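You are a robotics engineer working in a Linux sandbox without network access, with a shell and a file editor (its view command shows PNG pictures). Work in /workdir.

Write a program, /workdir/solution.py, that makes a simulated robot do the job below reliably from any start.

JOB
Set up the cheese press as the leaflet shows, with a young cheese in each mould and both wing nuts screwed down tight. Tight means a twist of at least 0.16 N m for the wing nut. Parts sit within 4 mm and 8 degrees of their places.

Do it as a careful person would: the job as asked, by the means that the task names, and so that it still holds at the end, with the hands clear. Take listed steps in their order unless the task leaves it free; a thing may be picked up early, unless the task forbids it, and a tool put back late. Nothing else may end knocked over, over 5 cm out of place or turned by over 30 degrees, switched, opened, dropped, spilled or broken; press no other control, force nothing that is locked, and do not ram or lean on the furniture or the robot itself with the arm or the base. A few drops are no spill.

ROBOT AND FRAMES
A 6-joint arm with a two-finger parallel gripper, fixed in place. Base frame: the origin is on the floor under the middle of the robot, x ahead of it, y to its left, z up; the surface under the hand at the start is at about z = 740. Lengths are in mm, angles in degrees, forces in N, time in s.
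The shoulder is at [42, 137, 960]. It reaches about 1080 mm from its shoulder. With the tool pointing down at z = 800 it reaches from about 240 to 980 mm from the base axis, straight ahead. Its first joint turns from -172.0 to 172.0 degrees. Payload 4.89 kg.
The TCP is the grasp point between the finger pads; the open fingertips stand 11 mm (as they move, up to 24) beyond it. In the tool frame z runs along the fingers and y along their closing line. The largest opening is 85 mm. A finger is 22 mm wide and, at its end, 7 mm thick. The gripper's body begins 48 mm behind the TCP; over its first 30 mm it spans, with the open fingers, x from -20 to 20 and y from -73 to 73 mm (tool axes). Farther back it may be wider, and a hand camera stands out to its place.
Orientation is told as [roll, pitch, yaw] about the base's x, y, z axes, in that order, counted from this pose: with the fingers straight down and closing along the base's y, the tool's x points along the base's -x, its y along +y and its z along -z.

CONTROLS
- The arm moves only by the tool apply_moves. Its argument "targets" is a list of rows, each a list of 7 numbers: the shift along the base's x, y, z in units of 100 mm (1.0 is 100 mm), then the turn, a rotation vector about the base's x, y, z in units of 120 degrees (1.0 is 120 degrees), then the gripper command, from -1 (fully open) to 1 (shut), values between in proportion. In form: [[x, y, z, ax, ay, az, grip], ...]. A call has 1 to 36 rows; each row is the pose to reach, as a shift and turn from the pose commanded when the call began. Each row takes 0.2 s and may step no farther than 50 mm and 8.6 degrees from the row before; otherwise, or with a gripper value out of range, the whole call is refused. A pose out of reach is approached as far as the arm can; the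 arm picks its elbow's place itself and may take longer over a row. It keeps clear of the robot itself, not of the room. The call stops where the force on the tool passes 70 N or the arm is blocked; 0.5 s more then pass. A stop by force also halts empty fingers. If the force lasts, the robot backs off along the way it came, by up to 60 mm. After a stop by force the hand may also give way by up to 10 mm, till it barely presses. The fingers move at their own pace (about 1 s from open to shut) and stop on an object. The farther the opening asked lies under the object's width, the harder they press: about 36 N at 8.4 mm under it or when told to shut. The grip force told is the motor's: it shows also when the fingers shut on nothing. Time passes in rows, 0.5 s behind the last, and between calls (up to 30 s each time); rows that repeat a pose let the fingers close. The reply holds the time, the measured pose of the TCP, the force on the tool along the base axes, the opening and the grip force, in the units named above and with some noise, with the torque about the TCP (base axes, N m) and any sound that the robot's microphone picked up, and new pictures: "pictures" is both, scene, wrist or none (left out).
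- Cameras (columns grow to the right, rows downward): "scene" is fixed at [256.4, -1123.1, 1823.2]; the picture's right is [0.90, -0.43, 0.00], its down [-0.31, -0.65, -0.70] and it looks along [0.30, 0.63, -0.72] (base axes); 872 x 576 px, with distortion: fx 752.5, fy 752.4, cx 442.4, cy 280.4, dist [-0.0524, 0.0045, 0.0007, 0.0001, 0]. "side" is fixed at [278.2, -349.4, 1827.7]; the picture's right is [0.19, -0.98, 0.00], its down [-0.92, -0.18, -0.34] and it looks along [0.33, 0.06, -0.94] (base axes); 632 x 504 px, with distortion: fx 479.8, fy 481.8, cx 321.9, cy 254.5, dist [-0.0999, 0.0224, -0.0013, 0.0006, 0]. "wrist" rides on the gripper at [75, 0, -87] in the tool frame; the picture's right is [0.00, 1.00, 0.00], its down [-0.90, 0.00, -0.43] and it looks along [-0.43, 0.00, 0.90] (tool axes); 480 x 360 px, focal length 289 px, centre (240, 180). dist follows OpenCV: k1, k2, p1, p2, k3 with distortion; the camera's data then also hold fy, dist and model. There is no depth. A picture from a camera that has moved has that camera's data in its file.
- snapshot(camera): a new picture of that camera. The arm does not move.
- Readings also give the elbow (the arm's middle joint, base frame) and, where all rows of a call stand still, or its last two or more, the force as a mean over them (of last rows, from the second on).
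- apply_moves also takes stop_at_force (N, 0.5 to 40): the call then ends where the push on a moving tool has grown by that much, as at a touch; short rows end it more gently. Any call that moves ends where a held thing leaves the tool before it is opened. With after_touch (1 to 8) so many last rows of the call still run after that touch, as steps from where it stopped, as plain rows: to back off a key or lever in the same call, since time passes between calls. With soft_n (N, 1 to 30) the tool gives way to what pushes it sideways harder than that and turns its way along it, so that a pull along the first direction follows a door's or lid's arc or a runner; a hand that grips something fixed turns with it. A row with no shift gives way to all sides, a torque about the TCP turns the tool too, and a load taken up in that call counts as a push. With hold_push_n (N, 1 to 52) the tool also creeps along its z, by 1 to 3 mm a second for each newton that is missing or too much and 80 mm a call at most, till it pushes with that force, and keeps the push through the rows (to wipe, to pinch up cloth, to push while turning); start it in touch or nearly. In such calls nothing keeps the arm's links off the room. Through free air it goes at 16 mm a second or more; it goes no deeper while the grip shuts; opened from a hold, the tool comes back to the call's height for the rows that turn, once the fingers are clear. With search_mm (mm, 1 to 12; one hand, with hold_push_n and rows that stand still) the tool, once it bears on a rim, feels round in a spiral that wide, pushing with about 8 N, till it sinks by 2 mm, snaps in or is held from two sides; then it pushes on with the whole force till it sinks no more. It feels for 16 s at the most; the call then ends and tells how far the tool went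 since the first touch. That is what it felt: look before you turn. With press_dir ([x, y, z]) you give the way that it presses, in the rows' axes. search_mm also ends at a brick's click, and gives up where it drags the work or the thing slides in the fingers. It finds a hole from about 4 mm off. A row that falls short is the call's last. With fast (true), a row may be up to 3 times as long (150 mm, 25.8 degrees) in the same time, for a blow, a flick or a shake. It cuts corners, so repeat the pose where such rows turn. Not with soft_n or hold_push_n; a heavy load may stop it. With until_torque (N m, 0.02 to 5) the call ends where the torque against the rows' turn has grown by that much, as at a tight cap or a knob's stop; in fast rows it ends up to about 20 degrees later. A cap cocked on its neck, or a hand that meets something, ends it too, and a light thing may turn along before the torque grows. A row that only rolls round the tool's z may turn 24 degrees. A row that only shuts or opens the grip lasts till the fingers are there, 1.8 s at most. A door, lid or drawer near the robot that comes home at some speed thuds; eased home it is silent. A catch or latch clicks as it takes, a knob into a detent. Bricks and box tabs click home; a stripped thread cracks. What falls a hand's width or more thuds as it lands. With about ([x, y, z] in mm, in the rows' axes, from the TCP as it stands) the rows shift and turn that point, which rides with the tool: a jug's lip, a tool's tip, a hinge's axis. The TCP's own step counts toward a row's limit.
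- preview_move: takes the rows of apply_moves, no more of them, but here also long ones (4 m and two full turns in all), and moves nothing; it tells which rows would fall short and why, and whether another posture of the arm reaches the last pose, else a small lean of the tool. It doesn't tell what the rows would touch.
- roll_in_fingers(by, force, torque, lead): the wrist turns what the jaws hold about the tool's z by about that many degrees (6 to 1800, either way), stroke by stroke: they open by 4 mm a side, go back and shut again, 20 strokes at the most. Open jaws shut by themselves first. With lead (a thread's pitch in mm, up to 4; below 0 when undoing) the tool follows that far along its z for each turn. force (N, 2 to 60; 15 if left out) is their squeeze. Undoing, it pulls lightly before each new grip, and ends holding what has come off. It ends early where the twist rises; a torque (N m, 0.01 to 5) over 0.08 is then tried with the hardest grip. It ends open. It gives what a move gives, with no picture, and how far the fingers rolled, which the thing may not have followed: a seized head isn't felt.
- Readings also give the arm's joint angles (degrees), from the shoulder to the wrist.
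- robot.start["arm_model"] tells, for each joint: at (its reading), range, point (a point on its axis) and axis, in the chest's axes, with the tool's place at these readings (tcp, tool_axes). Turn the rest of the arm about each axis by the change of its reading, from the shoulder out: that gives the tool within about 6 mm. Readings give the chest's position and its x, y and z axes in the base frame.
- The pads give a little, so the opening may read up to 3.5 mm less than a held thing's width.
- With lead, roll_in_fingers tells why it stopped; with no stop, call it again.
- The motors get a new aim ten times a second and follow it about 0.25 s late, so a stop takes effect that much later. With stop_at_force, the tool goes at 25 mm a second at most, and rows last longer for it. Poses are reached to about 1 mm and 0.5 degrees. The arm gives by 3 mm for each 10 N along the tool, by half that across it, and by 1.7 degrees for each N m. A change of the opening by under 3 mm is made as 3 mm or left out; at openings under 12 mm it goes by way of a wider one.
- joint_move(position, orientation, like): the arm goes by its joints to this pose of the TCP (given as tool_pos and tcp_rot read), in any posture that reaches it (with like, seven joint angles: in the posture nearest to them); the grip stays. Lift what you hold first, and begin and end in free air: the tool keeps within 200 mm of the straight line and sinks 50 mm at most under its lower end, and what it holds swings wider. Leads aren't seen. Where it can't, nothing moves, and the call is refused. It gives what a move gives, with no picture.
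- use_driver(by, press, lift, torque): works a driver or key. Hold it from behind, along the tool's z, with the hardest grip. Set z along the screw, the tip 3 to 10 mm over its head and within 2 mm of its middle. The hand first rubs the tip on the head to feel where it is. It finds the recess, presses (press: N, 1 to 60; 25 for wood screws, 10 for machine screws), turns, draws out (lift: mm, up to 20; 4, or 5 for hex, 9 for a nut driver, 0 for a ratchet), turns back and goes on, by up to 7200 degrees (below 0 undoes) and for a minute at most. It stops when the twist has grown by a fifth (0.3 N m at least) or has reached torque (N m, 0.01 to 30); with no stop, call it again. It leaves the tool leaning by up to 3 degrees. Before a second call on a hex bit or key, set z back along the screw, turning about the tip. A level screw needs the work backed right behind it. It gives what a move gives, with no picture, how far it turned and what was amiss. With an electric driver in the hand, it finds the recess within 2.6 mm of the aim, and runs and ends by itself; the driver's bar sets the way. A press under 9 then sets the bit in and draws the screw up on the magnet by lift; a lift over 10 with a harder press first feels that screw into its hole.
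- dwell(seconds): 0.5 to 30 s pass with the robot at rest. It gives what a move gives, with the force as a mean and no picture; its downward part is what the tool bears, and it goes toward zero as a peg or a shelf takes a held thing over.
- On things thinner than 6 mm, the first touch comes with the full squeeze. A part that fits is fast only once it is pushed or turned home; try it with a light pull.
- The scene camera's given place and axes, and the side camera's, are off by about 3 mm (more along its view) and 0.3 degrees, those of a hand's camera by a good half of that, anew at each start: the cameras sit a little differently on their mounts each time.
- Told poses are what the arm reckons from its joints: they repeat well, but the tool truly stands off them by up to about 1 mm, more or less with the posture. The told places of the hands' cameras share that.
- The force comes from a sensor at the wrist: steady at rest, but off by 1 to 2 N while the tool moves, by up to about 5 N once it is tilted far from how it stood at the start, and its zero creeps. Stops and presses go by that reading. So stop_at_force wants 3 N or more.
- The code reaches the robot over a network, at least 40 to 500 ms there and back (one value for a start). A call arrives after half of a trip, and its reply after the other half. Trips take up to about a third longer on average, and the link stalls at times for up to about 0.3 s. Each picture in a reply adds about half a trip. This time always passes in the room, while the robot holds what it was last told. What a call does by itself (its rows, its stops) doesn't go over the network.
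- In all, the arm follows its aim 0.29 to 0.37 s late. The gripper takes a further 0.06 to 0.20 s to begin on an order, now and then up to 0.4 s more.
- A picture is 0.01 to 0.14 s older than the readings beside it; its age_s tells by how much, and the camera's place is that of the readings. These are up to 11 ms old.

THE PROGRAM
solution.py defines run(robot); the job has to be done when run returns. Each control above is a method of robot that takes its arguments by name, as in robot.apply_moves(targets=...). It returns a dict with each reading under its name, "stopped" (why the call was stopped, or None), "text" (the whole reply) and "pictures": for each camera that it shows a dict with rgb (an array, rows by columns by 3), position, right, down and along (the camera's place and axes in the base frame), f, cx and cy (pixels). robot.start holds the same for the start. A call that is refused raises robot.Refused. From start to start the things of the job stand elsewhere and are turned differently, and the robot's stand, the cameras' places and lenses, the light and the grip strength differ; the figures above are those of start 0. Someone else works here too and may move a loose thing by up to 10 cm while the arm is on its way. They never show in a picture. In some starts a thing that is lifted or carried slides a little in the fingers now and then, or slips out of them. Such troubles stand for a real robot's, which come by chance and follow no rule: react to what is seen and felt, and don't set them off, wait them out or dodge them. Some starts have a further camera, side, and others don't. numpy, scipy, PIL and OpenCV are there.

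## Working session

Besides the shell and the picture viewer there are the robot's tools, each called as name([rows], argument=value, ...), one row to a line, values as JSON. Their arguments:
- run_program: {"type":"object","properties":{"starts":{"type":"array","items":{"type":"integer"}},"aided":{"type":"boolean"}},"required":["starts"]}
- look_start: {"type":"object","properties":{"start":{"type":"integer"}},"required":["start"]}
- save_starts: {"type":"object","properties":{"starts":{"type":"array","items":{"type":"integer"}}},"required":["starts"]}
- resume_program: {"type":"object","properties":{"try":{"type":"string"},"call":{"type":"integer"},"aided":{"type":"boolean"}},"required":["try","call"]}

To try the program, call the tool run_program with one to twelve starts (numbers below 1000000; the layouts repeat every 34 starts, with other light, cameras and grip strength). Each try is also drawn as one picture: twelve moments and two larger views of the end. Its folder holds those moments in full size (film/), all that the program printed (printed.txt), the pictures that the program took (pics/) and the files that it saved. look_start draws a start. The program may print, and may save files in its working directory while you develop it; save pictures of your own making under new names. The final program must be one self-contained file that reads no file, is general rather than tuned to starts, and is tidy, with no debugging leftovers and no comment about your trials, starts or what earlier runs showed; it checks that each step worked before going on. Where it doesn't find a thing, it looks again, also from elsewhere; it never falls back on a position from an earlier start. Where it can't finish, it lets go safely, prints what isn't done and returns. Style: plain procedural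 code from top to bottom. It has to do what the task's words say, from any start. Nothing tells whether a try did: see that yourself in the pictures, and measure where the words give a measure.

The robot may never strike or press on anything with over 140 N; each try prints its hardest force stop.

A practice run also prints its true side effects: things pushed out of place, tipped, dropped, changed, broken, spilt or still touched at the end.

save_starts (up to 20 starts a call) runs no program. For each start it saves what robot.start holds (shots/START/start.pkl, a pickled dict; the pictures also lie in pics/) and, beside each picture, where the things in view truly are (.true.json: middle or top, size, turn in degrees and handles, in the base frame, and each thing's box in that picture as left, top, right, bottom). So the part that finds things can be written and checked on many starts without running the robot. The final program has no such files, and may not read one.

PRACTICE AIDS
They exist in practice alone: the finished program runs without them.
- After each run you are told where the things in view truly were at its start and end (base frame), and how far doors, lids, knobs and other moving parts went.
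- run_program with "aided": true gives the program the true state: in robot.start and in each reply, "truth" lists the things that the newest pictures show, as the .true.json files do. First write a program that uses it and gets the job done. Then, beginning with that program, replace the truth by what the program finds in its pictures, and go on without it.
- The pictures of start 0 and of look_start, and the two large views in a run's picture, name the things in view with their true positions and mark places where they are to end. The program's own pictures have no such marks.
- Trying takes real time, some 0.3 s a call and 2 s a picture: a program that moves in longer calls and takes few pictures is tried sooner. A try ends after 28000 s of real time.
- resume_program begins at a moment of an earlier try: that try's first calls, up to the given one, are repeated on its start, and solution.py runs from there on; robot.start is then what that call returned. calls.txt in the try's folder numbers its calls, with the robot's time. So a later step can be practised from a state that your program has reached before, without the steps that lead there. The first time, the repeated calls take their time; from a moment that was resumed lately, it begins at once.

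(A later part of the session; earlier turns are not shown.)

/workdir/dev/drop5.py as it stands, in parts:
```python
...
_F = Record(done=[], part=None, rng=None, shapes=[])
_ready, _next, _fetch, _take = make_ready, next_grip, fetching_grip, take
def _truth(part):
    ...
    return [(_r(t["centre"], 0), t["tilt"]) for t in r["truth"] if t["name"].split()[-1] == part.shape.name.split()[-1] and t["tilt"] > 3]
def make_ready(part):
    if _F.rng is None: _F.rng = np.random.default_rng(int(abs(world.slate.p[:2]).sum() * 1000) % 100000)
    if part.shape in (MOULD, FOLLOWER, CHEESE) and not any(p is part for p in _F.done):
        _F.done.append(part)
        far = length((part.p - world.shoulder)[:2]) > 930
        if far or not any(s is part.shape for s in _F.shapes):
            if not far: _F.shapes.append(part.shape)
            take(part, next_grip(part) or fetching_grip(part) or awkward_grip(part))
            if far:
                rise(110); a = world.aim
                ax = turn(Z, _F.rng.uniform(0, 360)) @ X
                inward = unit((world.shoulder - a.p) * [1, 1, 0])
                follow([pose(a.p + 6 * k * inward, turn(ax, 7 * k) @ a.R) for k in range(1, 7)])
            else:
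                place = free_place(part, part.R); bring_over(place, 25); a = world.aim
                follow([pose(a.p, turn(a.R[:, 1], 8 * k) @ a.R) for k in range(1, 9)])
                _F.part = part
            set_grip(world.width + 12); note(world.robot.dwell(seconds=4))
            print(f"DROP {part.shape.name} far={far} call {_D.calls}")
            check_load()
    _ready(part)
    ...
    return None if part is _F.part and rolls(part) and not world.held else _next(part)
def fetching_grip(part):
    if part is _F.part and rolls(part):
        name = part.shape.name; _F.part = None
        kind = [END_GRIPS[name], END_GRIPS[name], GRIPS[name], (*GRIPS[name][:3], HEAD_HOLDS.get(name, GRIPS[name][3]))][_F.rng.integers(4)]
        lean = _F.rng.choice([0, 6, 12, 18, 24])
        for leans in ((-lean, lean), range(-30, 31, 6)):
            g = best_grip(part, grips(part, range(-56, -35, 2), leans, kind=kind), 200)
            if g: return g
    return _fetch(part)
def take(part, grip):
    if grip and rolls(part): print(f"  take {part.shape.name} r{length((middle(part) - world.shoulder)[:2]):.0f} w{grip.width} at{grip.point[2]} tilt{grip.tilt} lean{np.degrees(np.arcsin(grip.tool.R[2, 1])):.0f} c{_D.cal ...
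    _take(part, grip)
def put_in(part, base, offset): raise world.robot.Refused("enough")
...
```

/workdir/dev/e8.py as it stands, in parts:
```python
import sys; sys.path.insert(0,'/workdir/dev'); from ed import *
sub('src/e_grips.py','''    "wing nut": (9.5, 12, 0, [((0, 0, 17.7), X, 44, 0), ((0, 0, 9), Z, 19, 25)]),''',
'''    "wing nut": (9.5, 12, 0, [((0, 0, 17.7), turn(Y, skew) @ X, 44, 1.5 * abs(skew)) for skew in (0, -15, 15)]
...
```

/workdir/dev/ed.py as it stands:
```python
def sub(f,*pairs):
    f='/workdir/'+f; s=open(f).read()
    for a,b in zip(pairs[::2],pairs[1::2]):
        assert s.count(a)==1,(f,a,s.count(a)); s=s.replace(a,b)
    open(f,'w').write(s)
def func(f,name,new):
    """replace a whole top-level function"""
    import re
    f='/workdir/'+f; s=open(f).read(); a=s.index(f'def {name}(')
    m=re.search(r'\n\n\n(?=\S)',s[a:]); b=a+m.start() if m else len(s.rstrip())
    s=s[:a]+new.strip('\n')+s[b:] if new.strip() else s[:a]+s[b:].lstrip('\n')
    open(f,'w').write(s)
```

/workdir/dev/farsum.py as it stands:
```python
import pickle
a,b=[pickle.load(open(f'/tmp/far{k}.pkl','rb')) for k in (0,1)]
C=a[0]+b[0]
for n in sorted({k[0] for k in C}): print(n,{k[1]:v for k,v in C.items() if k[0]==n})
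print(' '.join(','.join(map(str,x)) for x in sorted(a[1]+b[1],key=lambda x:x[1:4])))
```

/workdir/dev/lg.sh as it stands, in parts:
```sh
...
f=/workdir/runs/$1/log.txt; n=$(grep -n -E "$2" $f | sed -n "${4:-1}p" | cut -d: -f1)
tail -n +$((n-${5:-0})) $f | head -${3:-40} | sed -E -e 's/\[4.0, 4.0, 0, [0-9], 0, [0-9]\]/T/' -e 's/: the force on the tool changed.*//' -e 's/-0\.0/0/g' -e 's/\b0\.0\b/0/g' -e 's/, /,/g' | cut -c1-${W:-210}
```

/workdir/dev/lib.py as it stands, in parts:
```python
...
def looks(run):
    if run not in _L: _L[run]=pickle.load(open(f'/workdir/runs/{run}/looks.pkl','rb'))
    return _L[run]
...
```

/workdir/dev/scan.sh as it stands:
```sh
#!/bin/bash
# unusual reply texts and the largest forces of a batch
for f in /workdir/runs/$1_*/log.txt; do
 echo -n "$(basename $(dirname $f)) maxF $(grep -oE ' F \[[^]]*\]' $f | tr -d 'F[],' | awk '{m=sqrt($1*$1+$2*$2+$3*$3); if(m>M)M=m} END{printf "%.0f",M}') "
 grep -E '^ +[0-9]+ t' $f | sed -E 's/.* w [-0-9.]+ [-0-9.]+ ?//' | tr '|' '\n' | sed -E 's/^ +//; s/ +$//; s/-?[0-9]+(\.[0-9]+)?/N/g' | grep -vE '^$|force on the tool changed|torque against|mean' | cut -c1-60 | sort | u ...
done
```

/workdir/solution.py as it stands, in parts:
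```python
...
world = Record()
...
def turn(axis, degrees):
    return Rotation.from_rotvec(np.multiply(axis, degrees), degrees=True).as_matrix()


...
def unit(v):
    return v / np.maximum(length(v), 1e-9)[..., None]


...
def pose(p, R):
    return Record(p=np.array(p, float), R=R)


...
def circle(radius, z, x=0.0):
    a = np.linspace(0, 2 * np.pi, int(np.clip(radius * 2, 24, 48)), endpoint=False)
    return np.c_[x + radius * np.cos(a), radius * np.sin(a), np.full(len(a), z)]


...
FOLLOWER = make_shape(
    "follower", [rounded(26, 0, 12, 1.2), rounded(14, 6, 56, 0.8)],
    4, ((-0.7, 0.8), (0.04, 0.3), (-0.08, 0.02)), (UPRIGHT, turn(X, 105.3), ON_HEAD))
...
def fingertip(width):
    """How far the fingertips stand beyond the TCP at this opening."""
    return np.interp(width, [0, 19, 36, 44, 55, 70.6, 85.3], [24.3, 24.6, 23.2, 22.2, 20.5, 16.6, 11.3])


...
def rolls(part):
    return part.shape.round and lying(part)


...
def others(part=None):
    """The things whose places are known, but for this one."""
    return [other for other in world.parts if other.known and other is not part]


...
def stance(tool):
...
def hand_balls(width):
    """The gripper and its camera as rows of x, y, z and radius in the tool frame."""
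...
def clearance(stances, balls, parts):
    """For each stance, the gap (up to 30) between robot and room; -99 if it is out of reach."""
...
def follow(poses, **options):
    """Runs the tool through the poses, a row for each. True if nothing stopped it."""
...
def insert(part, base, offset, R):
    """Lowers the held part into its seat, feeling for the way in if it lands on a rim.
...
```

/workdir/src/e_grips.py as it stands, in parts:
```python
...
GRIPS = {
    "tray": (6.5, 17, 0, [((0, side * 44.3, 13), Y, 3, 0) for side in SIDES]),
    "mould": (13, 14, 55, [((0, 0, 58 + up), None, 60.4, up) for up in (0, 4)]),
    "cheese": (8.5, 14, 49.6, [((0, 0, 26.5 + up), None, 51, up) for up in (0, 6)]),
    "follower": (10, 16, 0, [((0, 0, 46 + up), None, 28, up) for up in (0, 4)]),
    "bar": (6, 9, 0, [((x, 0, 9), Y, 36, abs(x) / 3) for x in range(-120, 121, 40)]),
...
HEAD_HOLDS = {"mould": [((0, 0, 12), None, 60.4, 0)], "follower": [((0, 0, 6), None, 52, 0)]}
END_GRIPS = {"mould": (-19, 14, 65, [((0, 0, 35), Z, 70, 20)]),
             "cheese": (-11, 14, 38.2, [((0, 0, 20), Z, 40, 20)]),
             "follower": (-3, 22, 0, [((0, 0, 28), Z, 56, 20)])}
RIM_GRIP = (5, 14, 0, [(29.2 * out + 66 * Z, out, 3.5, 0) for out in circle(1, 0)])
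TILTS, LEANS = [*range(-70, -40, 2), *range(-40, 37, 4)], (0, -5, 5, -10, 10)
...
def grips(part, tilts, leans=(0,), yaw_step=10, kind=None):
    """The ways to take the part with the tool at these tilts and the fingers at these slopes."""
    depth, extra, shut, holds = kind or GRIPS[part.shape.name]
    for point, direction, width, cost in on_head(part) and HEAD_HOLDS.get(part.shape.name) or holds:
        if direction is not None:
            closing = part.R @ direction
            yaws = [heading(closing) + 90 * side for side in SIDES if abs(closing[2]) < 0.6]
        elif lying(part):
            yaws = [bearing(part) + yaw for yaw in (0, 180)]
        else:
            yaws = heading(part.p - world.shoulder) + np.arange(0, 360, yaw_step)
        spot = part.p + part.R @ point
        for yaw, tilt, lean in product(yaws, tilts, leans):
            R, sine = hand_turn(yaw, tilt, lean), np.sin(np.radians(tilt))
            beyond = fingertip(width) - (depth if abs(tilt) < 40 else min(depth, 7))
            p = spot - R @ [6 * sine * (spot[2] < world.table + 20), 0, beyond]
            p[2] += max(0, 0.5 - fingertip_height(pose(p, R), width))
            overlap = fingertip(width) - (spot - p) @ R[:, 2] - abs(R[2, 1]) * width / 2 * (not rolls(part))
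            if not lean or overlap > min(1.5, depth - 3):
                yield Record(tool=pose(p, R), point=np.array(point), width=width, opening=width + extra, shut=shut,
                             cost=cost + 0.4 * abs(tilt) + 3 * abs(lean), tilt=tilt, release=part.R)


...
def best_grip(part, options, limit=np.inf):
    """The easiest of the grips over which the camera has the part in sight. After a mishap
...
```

run_program(starts=[22,9,3,20,25,19], aided=true)

```text
start 22: the program ran to its end; ended at 976 s after 449 calls; force stops 0; side effects: none; picture: runs/039_start22/film.png
truly, at the start (base frame, mm): cheese press slate middle [807.0, 244.0, 834.0], turned -93.0 degrees; whey tray middle [586.0, 263.0, 750.0], turned -126.0 degrees; cheese mould middle [601.0, 465.0, 775.0], turned 165.0 degrees; young cheese middle [729.0, 553.0, 760.0], turned -118.0 degrees; beech follower middle [995.0, 516.0, 768.0], turned -58.0 degrees; press spring middle [793.0, 683.0, 756.0], turned -136.0 degrees; cheese mould middle [608.0, 76.0, 775.0], turned 167.0 degrees; young cheese middle [842.0, -155.0, 760.0], turned -90.0 degrees; beech follower middle [709.0, 54.0, 768.0], turned 88.0 degrees; press spring middle [810.0, -7.0, 756.0], turned -125.0 degrees; oak press bar middle [939.0, 303.0, 748.0], turned -88.0 degrees; wing nut middle [779.0, 478.0, 749.0], turned -76.0 degrees; wing nut middle [860.0, 47.0, 749.0], turned -107.0 degrees
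truly, at the end (base frame, mm): cheese press slate middle [808.0, 245.0, 834.0], turned -93.0 degrees; whey tray middle [586.0, 263.0, 750.0], turned -126.0 degrees; cheese mould middle [601.0, 465.0, 775.0], turned 165.0 degrees; young cheese middle [729.0, 553.0, 760.0], turned -118.0 degrees; beech follower middle [742.0, -20.0, 768.0], turned -74.0 degrees; press spring middle [631.0, 394.0, 756.0], turned -136.0 degrees; cheese mould middle [633.0, 121.0, 775.0], turned 85.0 degrees; young cheese middle [833.0, -102.0, 760.0], turned 69.0 degrees; beech follower middle [686.0, 42.0, 768.0], turned 175.0 degrees; press spring middle [810.0, -8.0, 756.0], turned -125.0 degrees; oak press bar middle [711.0, 288.0, 748.0], turned -87.0 degrees; wing nut middle [649.0, 204.0, 751.0], turned 42.0 degrees; wing nut middle [856.0, 44.0, 751.0], turned 147.0 degrees
DROP mould far=False call 76
T: the mould has left the fingers.
  take mould r616 w70 at35 tilt-38 lean-12 c85
T: the mould was not gripped.
  take mould r620 w70 at35 tilt0 lean0 c101
  take mould r583 w60.4 at62 tilt30 lean0 c118
DROP follower far=True call 147
T: the follower has left the fingers.
  take follower r963 w52 at6 tilt-32 lean0 c156
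  take follower r695 w28 at46 tilt30 lean0 c173
DROP cheese far=False call 205
T: the cheese has left the fingers.
  take cheese r802 w51 at26.5 tilt-36 lean6 c214
  take cheese r780 w51 at26.5 tilt15 lean0 c236
DROP follower far=False call 301
T: the follower has left the fingers.
  take follower r672 w56 at28 tilt-36 lean6 c352
T: the follower was not gripped.
  take follower r672 w56 at28 tilt4 lean0 c368
T: the follower is not where it was.
  take follower r631 w28 at46 tilt-12 lean0 c394
  take follower r624 w28 at46 tilt35 lean0 c411
Gave up: enough.
sim 975.2 cpu 83

start 9: the program ran to its end; ended at 684 s after 352 calls; force stops 0; side effects: none; picture: runs/039_start9/film.png
truly, at the start (base frame, mm): cheese press slate middle [689.0, 226.0, 834.0], turned -89.0 degrees; whey tray middle [501.0, 357.0, 750.0], turned -90.0 degrees; cheese mould middle [695.0, 623.0, 775.0], turned -123.0 degrees; young cheese middle [999.0, 333.0, 760.0], turned -17.0 degrees; beech follower middle [945.0, 211.0, 768.0], turned 69.0 degrees; press spring middle [870.0, 454.0, 756.0], turned 119.0 degrees; cheese mould middle [756.0, -5.0, 775.0], turned 100.0 degrees; young cheese middle [497.0, 90.0, 760.0], turned -153.0 degrees; beech follower middle [500.0, 186.0, 768.0], turned -43.0 degrees; press spring middle [664.0, -98.0, 756.0], turned 174.0 degrees; oak press bar middle [811.0, 268.0, 748.0], turned -92.0 degrees; wing nut middle [690.0, 445.0, 749.0], turned 97.0 degrees; wing nut middle [845.0, 79.0, 749.0], turned 98.0 degrees
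truly, at the end (base frame, mm): cheese press slate middle [695.0, 224.0, 834.0], turned -92.0 degrees; whey tray middle [501.0, 357.0, 750.0], turned -90.0 degrees; cheese mould middle [638.0, 652.0, 775.0], turned -123.0 degrees; young cheese middle [545.0, 173.0, 760.0], turned 81.0 degrees; beech follower middle [945.0, 211.0, 768.0], turned 69.0 degrees; press spring middle [620.0, 498.0, 756.0], turned 134.0 degrees; cheese mould middle [756.0, -5.0, 775.0], turned 100.0 degrees; young cheese middle [545.0, 73.0, 760.0], turned -124.0 degrees; beech follower middle [558.0, -80.0, 768.0], turned -3.0 degrees; press spring middle [664.0, -98.0, 756.0], turned 174.0 degrees; oak press bar middle [811.0, 268.0, 748.0], turned -92.0 degrees; wing nut middle [720.0, 474.0, 751.0], turned 50.0 degrees; wing nut middle [646.0, -55.0, 751.0], turned -155.0 degrees
DROP mould far=False call 46
T: the mould has left the fingers.
DROP follower far=False call 69
T: the follower has left the fingers.
  take follower r519 w56 at28 tilt-36 lean18 c78
  take follower r558 w28 at46 tilt35 lean0 c95
DROP cheese far=True call 126
T: the cheese has left the fingers.
  take cheese r986 w40 at20 tilt24 lean0 c147
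  take cheese r505 w51 at26.5 tilt30 lean0 c164
T: the wing nut is not where it was.
DROP cheese far=False call 268
T: the cheese has left the fingers.
  take cheese r488 w51 at26.5 tilt-40 lean24 c277
  take cheese r493 w51 at26.5 tilt30 lean0 c296
Gave up: enough.
sim 683.3 cpu 41

start 3: the program ran to its end; ended at 589 s after 276 calls; force stops 0; side effects: none; picture: runs/039_start3/film.png
truly, at the start (base frame, mm): cheese press slate middle [725.0, 315.0, 834.0], turned -86.0 degrees; whey tray middle [501.0, 260.0, 750.0], turned 18.0 degrees; cheese mould middle [945.0, 489.0, 775.0], turned -28.0 degrees; young cheese middle [523.0, 490.0, 760.0], turned 122.0 degrees; beech follower middle [615.0, 524.0, 768.0], turned -8.0 degrees; press spring middle [606.0, 435.0, 756.0], turned -102.0 degrees; cheese mould middle [593.0, 40.0, 775.0], turned 6.0 degrees; young cheese middle [703.0, -20.0, 760.0], turned -2.0 degrees; beech follower middle [510.0, -18.0, 768.0], turned -96.0 degrees; press spring middle [925.0, 285.0, 756.0], turned -21.0 degrees; oak press bar middle [838.0, 300.0, 748.0], turned -90.0 degrees; wing nut middle [574.0, 628.0, 749.0], turned -79.0 degrees; wing nut middle [709.0, 93.0, 749.0], turned 6.0 degrees
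truly, at the end (base frame, mm): cheese press slate middle [725.0, 314.0, 834.0], turned -86.0 degrees; whey tray middle [501.0, 260.0, 750.0], turned 18.0 degrees; cheese mould middle [1099.0, 545.0, 770.0], turned -68.0 degrees; young cheese middle [523.0, 490.0, 760.0], turned 122.0 degrees; beech follower middle [612.0, 596.0, 768.0], turned -8.0 degrees; press spring middle [606.0, 435.0, 756.0], turned -102.0 degrees; cheese mould middle [561.0, 43.0, 775.0], turned 10.0 degrees; young cheese middle [550.0, 139.0, 760.0], turned -62.0 degrees; beech follower middle [510.0, -18.0, 768.0], turned -96.0 degrees; press spring middle [925.0, 285.0, 756.0], turned -21.0 degrees; oak press bar middle [838.0, 300.0, 748.0], turned -90.0 degrees; wing nut middle [550.0, 387.0, 751.0], turned 174.0 degrees; wing nut middle [727.0, 62.0, 751.0], turned -139.0 degrees
DROP mould far=True call 45
T: the mould has left the fingers.
T: no way to grip the mould.
T: no way to grip the mould.
T: no way to grip the mould.
T: no way to grip the mould.
FAILED
DROP follower far=False call 95
T: the follower has left the fingers.
DROP cheese far=False call 120
T: the cheese has left the fingers.
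  take cheese r493 w51 at26.5 tilt-40 lean24 c129
T: the cheese has left the fingers.
  take cheese r625 w40 at20 tilt4 lean0 c147
  take cheese r512 w51 at26.5 tilt35 lean0 c164
DROP mould far=False call 221
T: the mould has left the fingers.
Gave up: enough.
sim 588.6 cpu 36

start 20: the program ran to its end; ended at 629 s after 322 calls; force stops 0; side effects: none; picture: runs/039_start20/film.png
truly, at the start (base frame, mm): cheese press slate middle [673.0, 350.0, 834.0], turned -90.0 degrees; whey tray middle [455.0, 444.0, 750.0], turned -105.0 degrees; cheese mould middle [452.0, 615.0, 775.0], turned 152.0 degrees; young cheese middle [638.0, 670.0, 760.0], turned 82.0 degrees; beech follower middle [895.0, 557.0, 768.0], turned -68.0 degrees; press spring middle [614.0, 576.0, 756.0], turned -154.0 degrees; cheese mould middle [413.0, 268.0, 775.0], turned 142.0 degrees; young cheese middle [681.0, 135.0, 760.0], turned -105.0 degrees; beech follower middle [498.0, 18.0, 768.0], turned 169.0 degrees; press spring middle [566.0, 35.0, 756.0], turned 48.0 degrees; oak press bar middle [911.0, 314.0, 748.0], turned -145.0 degrees; wing nut middle [565.0, 346.0, 749.0], turned 101.0 degrees; wing nut middle [677.0, 61.0, 749.0], turned -79.0 degrees; cheese press leaflet middle [887.0, -14.0, 873.0], turned -91.0 degrees
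truly, at the end (base frame, mm): cheese press slate middle [686.0, 366.0, 834.0], turned -85.0 degrees; whey tray middle [455.0, 444.0, 750.0], turned -105.0 degrees; cheese mould middle [497.0, 224.0, 775.0], turned 91.0 degrees; young cheese middle [638.0, 670.0, 760.0], turned 82.0 degrees; beech follower middle [574.0, 129.0, 768.0], turned -114.0 degrees; press spring middle [614.0, 576.0, 756.0], turned -154.0 degrees; cheese mould middle [413.0, 268.0, 775.0], turned 142.0 degrees; young cheese middle [709.0, 139.0, 760.0], turned -133.0 degrees; beech follower middle [487.0, 115.0, 768.0], turned 120.0 degrees; press spring middle [566.0, 35.0, 756.0], turned 48.0 degrees; oak press bar middle [911.0, 314.0, 748.0], turned -145.0 degrees; wing nut middle [536.0, 316.0, 751.0], turned -21.0 degrees; wing nut middle [636.0, 91.0, 751.0], turned -140.0 degrees
DROP mould far=False call 46
T: the mould has left the fingers.
DROP follower far=True call 68
T: the follower has left the fingers.
  take follower r949 w56 at28 tilt16 lean0 c77
T: the follower was not gripped.
  take follower r953 w56 at28 tilt16 lean0 c93
  take follower r533 w28 at46 tilt35 lean0 c110
DROP cheese far=False call 140
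T: the cheese has left the fingers.
  take cheese r623 w40 at20 tilt-40 lean24 c149
T: the cheese was not gripped.
  take cheese r617 w51 at26.5 tilt0 lean0 c175
  take cheese r668 w51 at26.5 tilt15 lean0 c194
DROP follower far=False call 243
T: the follower has left the fingers.
  take follower r314 w56 at28 tilt-36 lean-24 c252
T: the follower was not gripped.
  take follower r298 w52 at6 tilt-4 lean0 c268
  take follower r441 w28 at46 tilt35 lean0 c285
Gave up: enough.
sim 628.6 cpu 33

start 25: the program ran to its end; ended at 603 s after 307 calls; force stops 0; side effects: none; picture: runs/039_start25/film.png
truly, at the start (base frame, mm): cheese press slate middle [789.0, 282.0, 834.0], turned -90.0 degrees; whey tray middle [576.0, 364.0, 750.0], turned -166.0 degrees; cheese mould middle [890.0, 507.0, 775.0], turned 9.0 degrees; young cheese middle [695.0, 606.0, 760.0], turned 16.0 degrees; beech follower middle [797.0, 510.0, 768.0], turned 27.0 degrees; press spring middle [762.0, 590.0, 756.0], turned 170.0 degrees; cheese mould middle [895.0, 39.0, 775.0], turned -57.0 degrees; young cheese middle [724.0, 71.0, 760.0], turned 79.0 degrees; beech follower middle [763.0, -117.0, 768.0], turned -137.0 degrees; press spring middle [986.0, 258.0, 756.0], turned 92.0 degrees; oak press bar middle [895.0, 282.0, 748.0], turned -88.0 degrees; wing nut middle [641.0, 501.0, 749.0], turned -48.0 degrees; wing nut middle [593.0, 72.0, 749.0], turned -73.0 degrees
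truly, at the end (base frame, mm): cheese press slate middle [789.0, 282.0, 834.0], turned -90.0 degrees; whey tray middle [576.0, 364.0, 750.0], turned -166.0 degrees; cheese mould middle [612.0, 205.0, 775.0], turned -8.0 degrees; young cheese middle [695.0, 606.0, 760.0], turned 16.0 degrees; beech follower middle [797.0, 510.0, 768.0], turned 27.0 degrees; press spring middle [664.0, 282.0, 756.0], turned 154.0 degrees; cheese mould middle [839.0, 32.0, 775.0], turned 106.0 degrees; young cheese middle [689.0, 32.0, 760.0], turned 151.0 degrees; beech follower middle [767.0, -67.0, 768.0], turned -161.0 degrees; press spring middle [763.0, 82.0, 756.0], turned 92.0 degrees; oak press bar middle [895.0, 282.0, 748.0], turned -88.0 degrees; wing nut middle [663.0, 506.0, 751.0], turned 56.0 degrees; wing nut middle [639.0, 106.0, 751.0], turned 136.0 degrees
T: the mould has shifted.
DROP follower far=False call 77
T: the follower has left the fingers.
  take follower r657 w52 at6 tilt-36 lean12 c86
  take follower r712 w28 at46 tilt35 lean0 c103
DROP cheese far=False call 136
T: the cheese has left the fingers.
  take cheese r669 w51 at26.5 tilt-40 lean6 c145
  take cheese r630 w51 at26.5 tilt30 lean0 c162
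DROP mould far=False call 227
T: the mould has left the fingers.
  take mould r827 w60.4 at12 tilt-36 lean0 c236
  take mould r781 w60.4 at58 tilt30 lean0 c253
Gave up: enough.
sim 602.4 cpu 37

start 19: the program ran to its end; ended at 495 s after 271 calls; force stops 0; side effects: none; picture: runs/039_start19/film.png
truly, at the start (base frame, mm): cheese press slate middle [682.0, 379.0, 834.0], turned -96.0 degrees; whey tray middle [506.0, 456.0, 750.0], turned 99.0 degrees; cheese mould middle [583.0, 623.0, 775.0], turned -81.0 degrees; young cheese middle [763.0, 746.0, 760.0], turned 141.0 degrees; beech follower middle [718.0, 603.0, 768.0], turned -60.0 degrees; press spring middle [575.0, 733.0, 756.0], turned 9.0 degrees; cheese mould middle [617.0, 127.0, 775.0], turned 93.0 degrees; young cheese middle [454.0, 118.0, 760.0], turned -53.0 degrees; beech follower middle [517.0, 300.0, 768.0], turned -16.0 degrees; press spring middle [717.0, 184.0, 756.0], turned 117.0 degrees; oak press bar middle [792.0, 448.0, 748.0], turned 89.0 degrees; wing nut middle [478.0, 665.0, 749.0], turned 56.0 degrees; wing nut middle [559.0, 219.0, 749.0], turned -127.0 degrees
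truly, at the end (base frame, mm): cheese press slate middle [684.0, 378.0, 834.0], turned -96.0 degrees; whey tray middle [506.0, 456.0, 750.0], turned 99.0 degrees; cheese mould middle [583.0, 602.0, 775.0], turned -169.0 degrees; young cheese middle [484.0, 247.0, 760.0], turned 169.0 degrees; beech follower middle [717.0, 593.0, 768.0], turned -63.0 degrees; press spring middle [577.0, 734.0, 756.0], turned 8.0 degrees; cheese mould middle [617.0, 127.0, 775.0], turned 93.0 degrees; young cheese middle [484.0, 153.0, 760.0], turned -101.0 degrees; beech follower middle [558.0, 305.0, 768.0], turned -7.0 degrees; press spring middle [717.0, 184.0, 756.0], turned 117.0 degrees; oak press bar middle [792.0, 448.0, 748.0], turned 89.0 degrees; wing nut middle [475.0, 606.0, 751.0], turned 65.0 degrees; wing nut middle [669.0, 179.0, 751.0], turned -83.0 degrees
DROP mould far=False call 46
T: the mould has left the fingers.
  take mould r849 w70 at35 tilt-38 lean6 c55
  take mould r819 w60.4 at58 tilt15 lean0 c72
DROP follower far=False call 103
T: the follower has left the fingers.
DROP cheese far=True call 125
T: the cheese has left the fingers.
T: the cheese is not where it was.
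DROP cheese far=False call 207
T: the cheese has left the fingers.
  take cheese r447 w40 at20 tilt-38 lean-6 c216
  take cheese r457 w51 at26.5 tilt30 lean0 c233
Gave up: enough.
sim 494.7 cpu 30
```

```bash
cd /workdir; for r in 22 20; do grep -n -B7 "^!! take the .* was not gripped" runs/039_start$r/log.txt | grep -v LOOK | sed -E 's/\[4.0, 4.0, 0, [0-9], 0, [0-9]\]/T/; s/: the force on the tool changed.*//; s/, /,/g' | cut -c1-175; done; dev/scan.sh 039
```

```text
155-  fit mould v1 T s=0.69 moved [0.3,-0.3,0.0] [0.0,0.0,0.5] at [627.9,171.0,769.8] err [-0.5,0.3,-0.2] tilt 90.0/90
156-    89 t201.7 n3 [619.0,206.2,841.9] [-15.1,37.2,147.9] F [1.6,-0.7,0.6] T -0.03 w 85.1 0.1 
157-    90 t205.2 n13 stop_=5 [619.0,206.5,797.5] [-15.1,37.2,147.9] F [1.6,-1.0,0.2] T -0.01 w 85.1 0.0 
158-  lower short 0.1
160-  fit mould v1 [1.5,1.5,0,0,0,8] s=0.64 moved [0.0,-0.0,0.0] [0.0,0.0,-0.4] at [627.7,171.1,769.8] err [-0.5,0.2,-0.2] tilt 90.0/90
161-    92 t208.1 n2 [618.8,206.5,796.8] [-15.4,37.1,147.8] F [1.2,-0.6,0.2] T -0.04 w 64.8 0.1 stopped in row 2: the held thing left the tool; the commanded pose is now the m
162:!! take the mould was not gripped
--
592-  fit follower v1 T s=0.39 moved [1.1,0.1,0.0] [-0.0,-0.0,-2.2] at [706.0,121.6,767.6] err [-0.4,0.4,-9.8] tilt 105.3/81
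593-    356 t778.9 n3 [703.1,154.2,833.0] [7.4,35.9,163.3] F [1.3,-0.5,0.4] T -0.1 w 78.1 0.0 stops so far: 1
594-    357 t782.5 n13 stop_=5 [703.9,153.6,789.2] [7.7,35.8,163.5] F [2.1,0.1,3.0] T -0.11 w 78.4 0.3 stops so far: 1
595-  lower short 1.2
597-  fit follower v1 [1.5,1.5,0,0,0,8] s=0.74 moved [0.2,-0.3,0.0] [0.0,-0.0,0.2] at [705.9,120.9,764.8] err [-1.3,0.8,-0.7] tilt 80.7/81
598-    359 t785.7 n2 [704.0,153.2,790.2] [7.7,35.8,163.6] F [1.3,-0.5,4.6] T -0.09 w 61.1 25.2 stops so far: 1
599:!! take the follower was not gripped
139-  fit follower v1 T s=0.90 moved [0.3,-0.3,0.0] [0.0,0.0,0.2] at [863.5,521.2,767.6] err [0.1,-0.0,0.2] tilt 105.3/105
140-    81 t170.4 n3 [863.7,493.5,827.9] [-0.2,-15.9,14.1] F [0.0,0.2,0.7] T 0.0 w 78.4 0.1 
141-    82 t173.9 n13 stop_=5 [864.0,493.8,782.7] [-0.2,-15.9,14.1] F [0.0,-0.1,0.5] T 0.0 w 78.4 0.0 
142-  lower short 0.2
144-  fit follower v1 [1.5,1.5,0,0,0,8] s=0.78 moved [-0.3,0.5,0.0] [0.0,-0.0,-0.3] at [863.3,521.7,767.6] err [-0.2,0.5,0.2] tilt 105.3/105
145-    84 t176.2 n2 [863.8,497.0,795.6] [-0.2,-16.7,14.3] F [-0.8,2.7,7.9] T 0.01 w 22.4 5.4 stopped in row 1: the held thing left the tool; the commanded pose is now the mea
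146:!! take the follower was not gripped
--
274-    160 t321.7 n2 [672.6,138.9,789.7] [30.2,36.1,-22.0] F [0.9,-0.1,2.2] T 0.02 w 36.4 0.5 
275-    161 t323.1 n2 [672.5,138.8,789.7] [30.2,36.1,-22.0] F [0.5,-0.4,0.6] T 0.05 w 42.4 0.1 
276-    162 t324.6 n2 [672.6,138.7,789.9] [30.2,36.1,-22.0] F [0.5,-0.4,1.2] T 0.03 w 35.6 0.2 
277-    163 t326.0 n2 [672.5,138.8,788.5] [30.2,36.1,-22.0] F [0.4,-0.2,0.6] T 0.05 w 41.6 0.1 
278-    164 t327.4 n2 [672.7,138.7,788.9] [30.3,36.1,-22.0] F [0.7,-0.2,1.6] T 0.03 w 35.6 0.7 
279-    165 t328.9 n2 [672.1,139.1,788.8] [30.3,36.1,-22.0] F [0.5,-0.3,0.2] T 0.07 w 40.8 0.0 
280-    166 t331.2 n2 [672.4,138.9,788.6] [30.4,36.1,-22.0] F [0.7,-0.1,0.6] T 0.09 w 34.8 0.0 
281:!! take the cheese was not gripped
--
438-  fit follower v1 T s=0.87 moved [0.2,-0.5,0.0] [-0.0,0.0,-0.1] at [387.9,94.8,767.6] err [-0.2,0.0,0.2] tilt 105.3/105
439-    256 t506.1 n3 [372.1,76.8,822.0] [-29.1,32.5,-92.0] F [0.6,-0.3,0.2] T 0.07 w 78.0 0.1 
440-    257 t509.6 n13 stop_=5 [372.8,76.4,777.1] [-29.1,32.5,-91.9] F [0.4,-0.3,0.6] T 0.06 w 78.0 0.1 
441-  lower short -0.3
443-  fit follower v1 [1.5,1.5,0,0,0,8] s=0.81 moved [-0.2,-0.1,0.0] [-0.0,0.0,0.1] at [387.7,94.7,767.6] err [-0.4,-0.1,0.2] tilt 105.3/105
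444-    259 t512.6 n2 [375.0,74.5,781.9] [-28.5,32.6,-92.2] F [4.5,-3.9,14.8] T -0.1 w 23.2 32.5 
445:!! take the follower was not gripped
039_start19 maxF 21 [1 heard: thud] [3 out of reach, approached as far as the arm can: row N (row N] 
039_start20 maxF 20 [1 heard: thud] [1 stopped in row N: the held thing left the tool; the commande] 
039_start22 maxF 5 [1 heard: thud] [1 stopped in row N: the arm was blocked; the commanded pose is] [2 stopped in row N: the held thing left the tool; the commande] [208 stops so far: N] [1 the forearm leant on something, up to N N] 
039_start25 maxF 30 [1 out of reach, approached as far as the arm can: row N (row N] [1 stopped in row N: the held thing left the tool; the commande] 
039_start3 maxF 3 [165 hardest press of base, trunk or arm so far: N N] [1 heard: thud] [2 out of reach, approached as far as the arm can: row N (row N] [1 stopped in row N: the arm was blocked; the commanded pose is] [2 stopped in row N: the held thing left the tool; the commande] [165 stops so far: N] [4 the forearm leant on something, up to N N] 
039_start9 maxF 11 [158 hardest press of base, trunk or arm so far: N N] [1 heard: thud] [1 stopped in row N: the arm was blocked (forearm on something] [158 stops so far: N] [5 the forearm leant on something, up to N N] 
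```

```bash
cd /workdir/dev; cat > t47.py <<'E'
from lib import *
for run in ('039_start9','039_start20','039_start19','039_start22'):
    last=None
    for k,L in enumerate(looks(run)):
        for t in L['truth'] or []:
            if 'slate' in t['name']:
                c=(t['centre'][:2],t['yaw'])
                if c!=last: print(run,'look',k,'call',L['call'],c,'prev seen call',prev if last else None)
                last=c; prev=L['call']
E
python3 t47.py
```

```text
039_start9 look 0 call 2 ([689.0, 226.0], -89.0) prev seen call None
039_start9 look 41 call 131 ([695.0, 224.0], -92.0) prev seen call 121
039_start20 look 0 call 2 ([673.0, 350.0], -90.0) prev seen call None
039_start20 look 46 call 145 ([686.0, 366.0], -85.0) prev seen call 137
039_start19 look 0 call 2 ([682.0, 379.0], -96.0) prev seen call None
039_start19 look 18 call 51 ([684.0, 378.0], -96.0) prev seen call 43
039_start22 look 0 call 2 ([807.0, 244.0], -93.0) prev seen call None
039_start22 look 51 call 152 ([808.0, 245.0], -93.0) prev seen call 142
```

```bash
cd /workdir; for r in 22 3 9 19 25; do echo $r; grep -E "forearm|blocked|out of reach" runs/039_start$r/log.txt | sed -E 's/, /,/g; s/ F \[.* w [-0-9.]+ [-0-9.]+//' | cut -c1-150; done; sed -n '575,596p' runs/039_start22/log.txt | sed -E 's/\[4.0, 4.0, 0, [0-9], 0, [0-9]\]/T/; s/, /,/g' | cut -c1-150; grep -n "detect follower\|astray" runs/039_start22/log.txt | cut -c1-150
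```

```text
22
    145 t319.8 n6 [950.5,494.0,939.5] [88.2,52.4,-75.2] the forearm leant on something,up to 24 N | stops so far: 1 | stopped in row 6: the arm was bl
3
    43 t101.2 n6 [908.8,476.9,963.2] [34.6,64.5,-118.1] the forearm leant on something,up to 140 N | hardest press of base,trunk or arm so far: 97 N |
    44 t103.0 n2 [909.0,476.5,967.8] [35.3,64.8,-117.3] the forearm leant on something,up to 15 N | heard: thud | hardest press of base,trunk or arm s
    45 t107.8 n0 secon=4 [909.0,476.5,967.8] [35.3,64.8,-117.3] the forearm leant on something,up to 10 N | hardest press of base,trunk or arm so far:
    46 t109.3 n2 [909.7,474.9,967.4] [35.3,64.8,-117.8] the forearm leant on something,up to 10 N | hardest press of base,trunk or arm so far: 97 N | 
    93 t196.8 n8 [673.0,563.4,849.7] [0.5,43.7,-26.7] out of reach,approached as far as the arm can: row 6 (row 6: joint 3 at its end (1 is at the sho
    97 t206.5 n5 [671.7,562.8,871.5] [0.6,43.6,-26.7] out of reach,approached as far as the arm can: row 2 (row 2: joint 3 at its end (1 is at the sho
9
    124 t240.6 n6 [962.9,324.9,931.1] [-47.6,41.1,138.3] the forearm leant on something,up to 56 N | hardest press of base,trunk or arm so far: 50 N |
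    125 t242.0 n2 [963.1,325.1,932.2] [-47.8,41.2,138.1] the forearm leant on something,up to 12 N | heard: thud | hardest press of base,trunk or arm 
    126 t246.7 n0 secon=4 [963.1,325.1,932.2] [-47.8,41.2,138.1] the forearm leant on something,up to 8 N | hardest press of base,trunk or arm so far:
    127 t247.9 n2 [963.1,325.1,932.2] [-47.8,41.2,138.1] the forearm leant on something,up to 8 N | hardest press of base,trunk or arm so far: 50 N | 
    128 t249.7 n5 [963.0,324.8,994.8] [-47.6,41.1,138.3] the forearm leant on something,up to 8 N | hardest press of base,trunk or arm so far: 50 N | 
19
    123 t229.8 n6 [744.5,732.8,916.3] [0.8,28.1,-162.5] out of reach,approached as far as the arm can: row 3 (row 3: joint 3 at its end (1 is at the s
    127 t238.0 n5 [743.4,730.3,937.4] [0.7,28.5,-162.6] out of reach,approached as far as the arm can: row 2 (row 2: joint 3 at its end (1 is at the s
    131 t245.9 n8 [727.0,611.9,906.6] [-0.6,0.2,73.2] out of reach,approached as far as the arm can: row 3 (row 3: joint 3 at its end (1 is at the sho
25
    225 t438.5 n8 [840.0,25.6,863.3] [0.5,54.4,102.7] out of reach,approached as far as the arm can: row 8 (row 8: the arm would meet the robot's body
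    346 LOOK 115
  detect follower []
  detect follower []
    347 t742.6 n11 [801.7,259.6,974.5] [-0.1,-0.2,-71.9] F [0.4,-0.3,0.3] T 0.0 w 85.1 0.0 stops so far: 1
    348 LOOK 116
    349 t747.1 n15 [791.4,240.4,974.2] [0.1,-0.1,18.3] F [0.2,-0.4,-0.3] T 0.0 w 85.1 0.0 stops so far: 1
    350 LOOK 117
    351 t751.6 n15 [810.3,230.0,974.8] [0.1,0.0,108.1] F [0.0,-0.1,-0.1] T 0.0 w 85.1 0.1 stops so far: 1
    352 LOOK 118
  astray follower True at [-103.0,85.0,30.0] tilt 81 err [-1.4,0.3,-0.7] tilt 80.7/81
take follower tilt-36 c52 cpu 77
    353 t772.7 n2 [810.3,230.0,974.8] [0.1,0.0,108.0] F [-0.1,0.1,0.0] T 0.01 w 78.1 0.1 stops so far: 1
    354 t776.7 n15 [703.4,153.0,853.1] [7.4,35.9,163.3] F [1.8,-0.6,-0.1] T -0.11 w 78.1 0.2 stops so far: 1
    355 LOOK 119
  fit follower v1 T s=0.85 moved [-0.1,0.8,0.0] [0.0,0.0,0.1] at [705.6,121.2,764.8] err [-1.5,1.0,-0.7] tilt 80.7/81
  fit follower v1 T s=0.85 moved [-0.1,0.8,0.0] [0.0,-0.0,0.1] at [705.6,121.2,764.8] err [-1.5,1.0,-0.7] tilt 80.7/81
  fit follower v1 T s=0.34 moved [0.3,-1.3,0.0] [-0.0,-0.0,-3.4] at [704.6,120.4,767.6] err [-1.2,-1.0,-9.8] tilt 105.3/81
  fit follower v1 T s=0.39 moved [1.1,0.1,0.0] [-0.0,-0.0,-2.2] at [706.0,121.6,767.6] err [-0.4,0.4,-9.8] tilt 105.3/81
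    356 t778.9 n3 [703.1,154.2,833.0] [7.4,35.9,163.3] F [1.3,-0.5,0.4] T -0.1 w 78.1 0.0 stops so far: 1
    357 t782.5 n13 stop_=5 [703.9,153.6,789.2] [7.7,35.8,163.5] F [2.1,0.1,3.0] T -0.11 w 78.4 0.3 stops so far: 1
  lower short 1.2
    358 LOOK 120
24:  detect follower [([996.4, 516.6, 740.0], 0, 0), ([710.5, 54.8, 740.0], 0, 0)]
266:  detect follower [([842.0, 535.5, 767.6], 69, 105)]
534:  detect follower []
548:  detect follower []
549:  detect follower []
562:  detect follower []
563:  detect follower []
576:  detect follower []
577:  detect follower []
584:  astray follower True at [-103.0, 85.0, 30.0] tilt 81 err [-1.4, 0.3, -0.7] tilt 80.7/81
655:  detect follower [([667.2, 38.7, 767.6], 127, 105)]
```

```bash
cd /workdir; cat > /tmp/e.py <<'E'
import sys; sys.path.insert(0,'/workdir/dev')
from ed import *
sub('src/e_grips.py','''END_GRIPS = {"mould": (-19, 14, 65, [((0, 0, 35), Z, 70, 20)]),
             "cheese": (-11, 14, 38.2, [((0, 0, 20), Z, 40, 20)]),
             "follower": (-3, 22, 0, [((0, 0, 28), Z, 56, 20)])}
''','''END_GRIPS = {"mould": (-16, 14, 65, [((0, 0, 35), Z, 70, 30)]),
             "cheese": (-8, 14, 38.2, [((0, 0, 20), Z, 40, 30)]),
             "follower": (7, 19, 0, [((0, 0, 28), Z, 59, 30)])}
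''','''            overlap = fingertip(width) - (spot - p) @ R[:, 2] - abs(R[2, 1]) * width / 2 * (not rolls(part))
            if not lean or overlap > min(1.5, depth - 3):
''','''            slant = 0 if rolls(part) else abs(R[2, 1]) * width / 2
            if not lean or fingertip(width) - (spot - p) @ R[:, 2] - slant > 1.5:
''')
func('src/e_grips.py','fetching_grip','''def fetching_grip(part):
    """Any grip that reaches the part, be it far away or in a tight spot. A round one that has
    toppled may also be taken by its foot or from end to end."""
    if not rolls(part):
        return best_grip(part, grips(part, TILTS, (0,) if part.shape.round else LEANS, 2), 90)
    name, leans = part.shape.name, range(-30, 31, 6)
    depth, extra, shut, holds = GRIPS[name]
    options = list(grips(part, TILTS, leans, kind=(depth, extra, shut, holds + HEAD_HOLDS.get(name, []))))
    if name in END_GRIPS:
        options += grips(part, TILTS, kind=END_GRIPS[name])
    return best_grip(part, options, 150)
''')
sub('dev/drop5.py','''                ax = turn(Z, _F.rng.uniform(0, 360)) @ X
                inward = unit((world.shoulder - a.p) * [1, 1, 0])
                follow([pose(a.p + 6 * k * inward, turn(ax, 7 * k) @ a.R) for k in range(1, 7)])
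''','''                inward = unit((world.shoulder - a.p) * [1, 1, 0])
                for _ in range(40):
                    ax = turn(Z, _F.rng.uniform(0, 360)) @ X
                    if _safe([pose(a.p + 6 * k * inward, turn(ax, 7 * k) @ a.R) for k in range(1, 7)]): break
''','''                follow([pose(a.p, turn(a.R[:, 1], 8 * k) @ a.R) for k in range(1, 9)])
''','''                for ax in [a.R[:, 1]] + list(circle(1, 0)):
                    if _safe([pose(a.p + 4 * k * Z, turn(ax, 8 * k) @ a.R) for k in range(1, 9)]): break
''','''def make_ready(part):
''','''def _safe(poses):
    ok = clearance(np.array([stance(t) for t in poses]), hand_balls(world.width + 12), others(world.held)).min() > 10
    if ok: follow(poses)
    return ok
def make_ready(part):
''','''        kind = [END_GRIPS[name], END_GRIPS[name], GRIPS[name], (*GRIPS[name][:3], HEAD_HOLDS.get(name, GRIPS[name][3]))][_F.rng.integers(4)]
        lean = _F.rng.choice([0, 6, 12, 18, 24])
        for leans in ((-lean, lean), range(-30, 31, 6)):
            g = best_grip(part, grips(part, range(-56, -35, 2), leans, kind=kind), 200)
            if g: return g
''','''        end = _F.rng.random() < (0.8 if part.shape is FOLLOWER else 0.5)
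        kind = END_GRIPS[name] if end else GRIPS[name]
        for leans in [(0,)] if end else [(-24, 24), (-18, 18)]:
            g = best_grip(part, grips(part, range(-56, -35, 2), leans, kind=kind), 200)
            if g: return g
''')
E
python3 /tmp/e.py; cd dev; export OMP_NUM_THREADS=1; (timeout 560 python3 far.py $(seq 0 2 33) &  timeout 560 python3 far.py $(seq 1 2 33); wait); python3 farsum.py | head -5; cd ..;  dev/build.sh d dev/drop5.py; sed -i 's/ Not done: {.; ..join(dict.fromkeys(step\[0\] for step in steps))}\.//' solution.py
```

```text
cheese {'next': 83, 'fetch': 51, 'NONE': 4}
follower {'fetch': 96, 'next': 28, 'NONE': 19, 'drag': 1}
mould {'next': 46, 'fetch': 38, 'NONE': 11, 'awk': 1}
spring {'next': 80, 'drag': 6, 'fetch': 71, 'NONE': 5}
wing nut {'next': 119, 'fetch': 77, 'NONE': 1, 'dragawk': 1}
1800 solution.py
```

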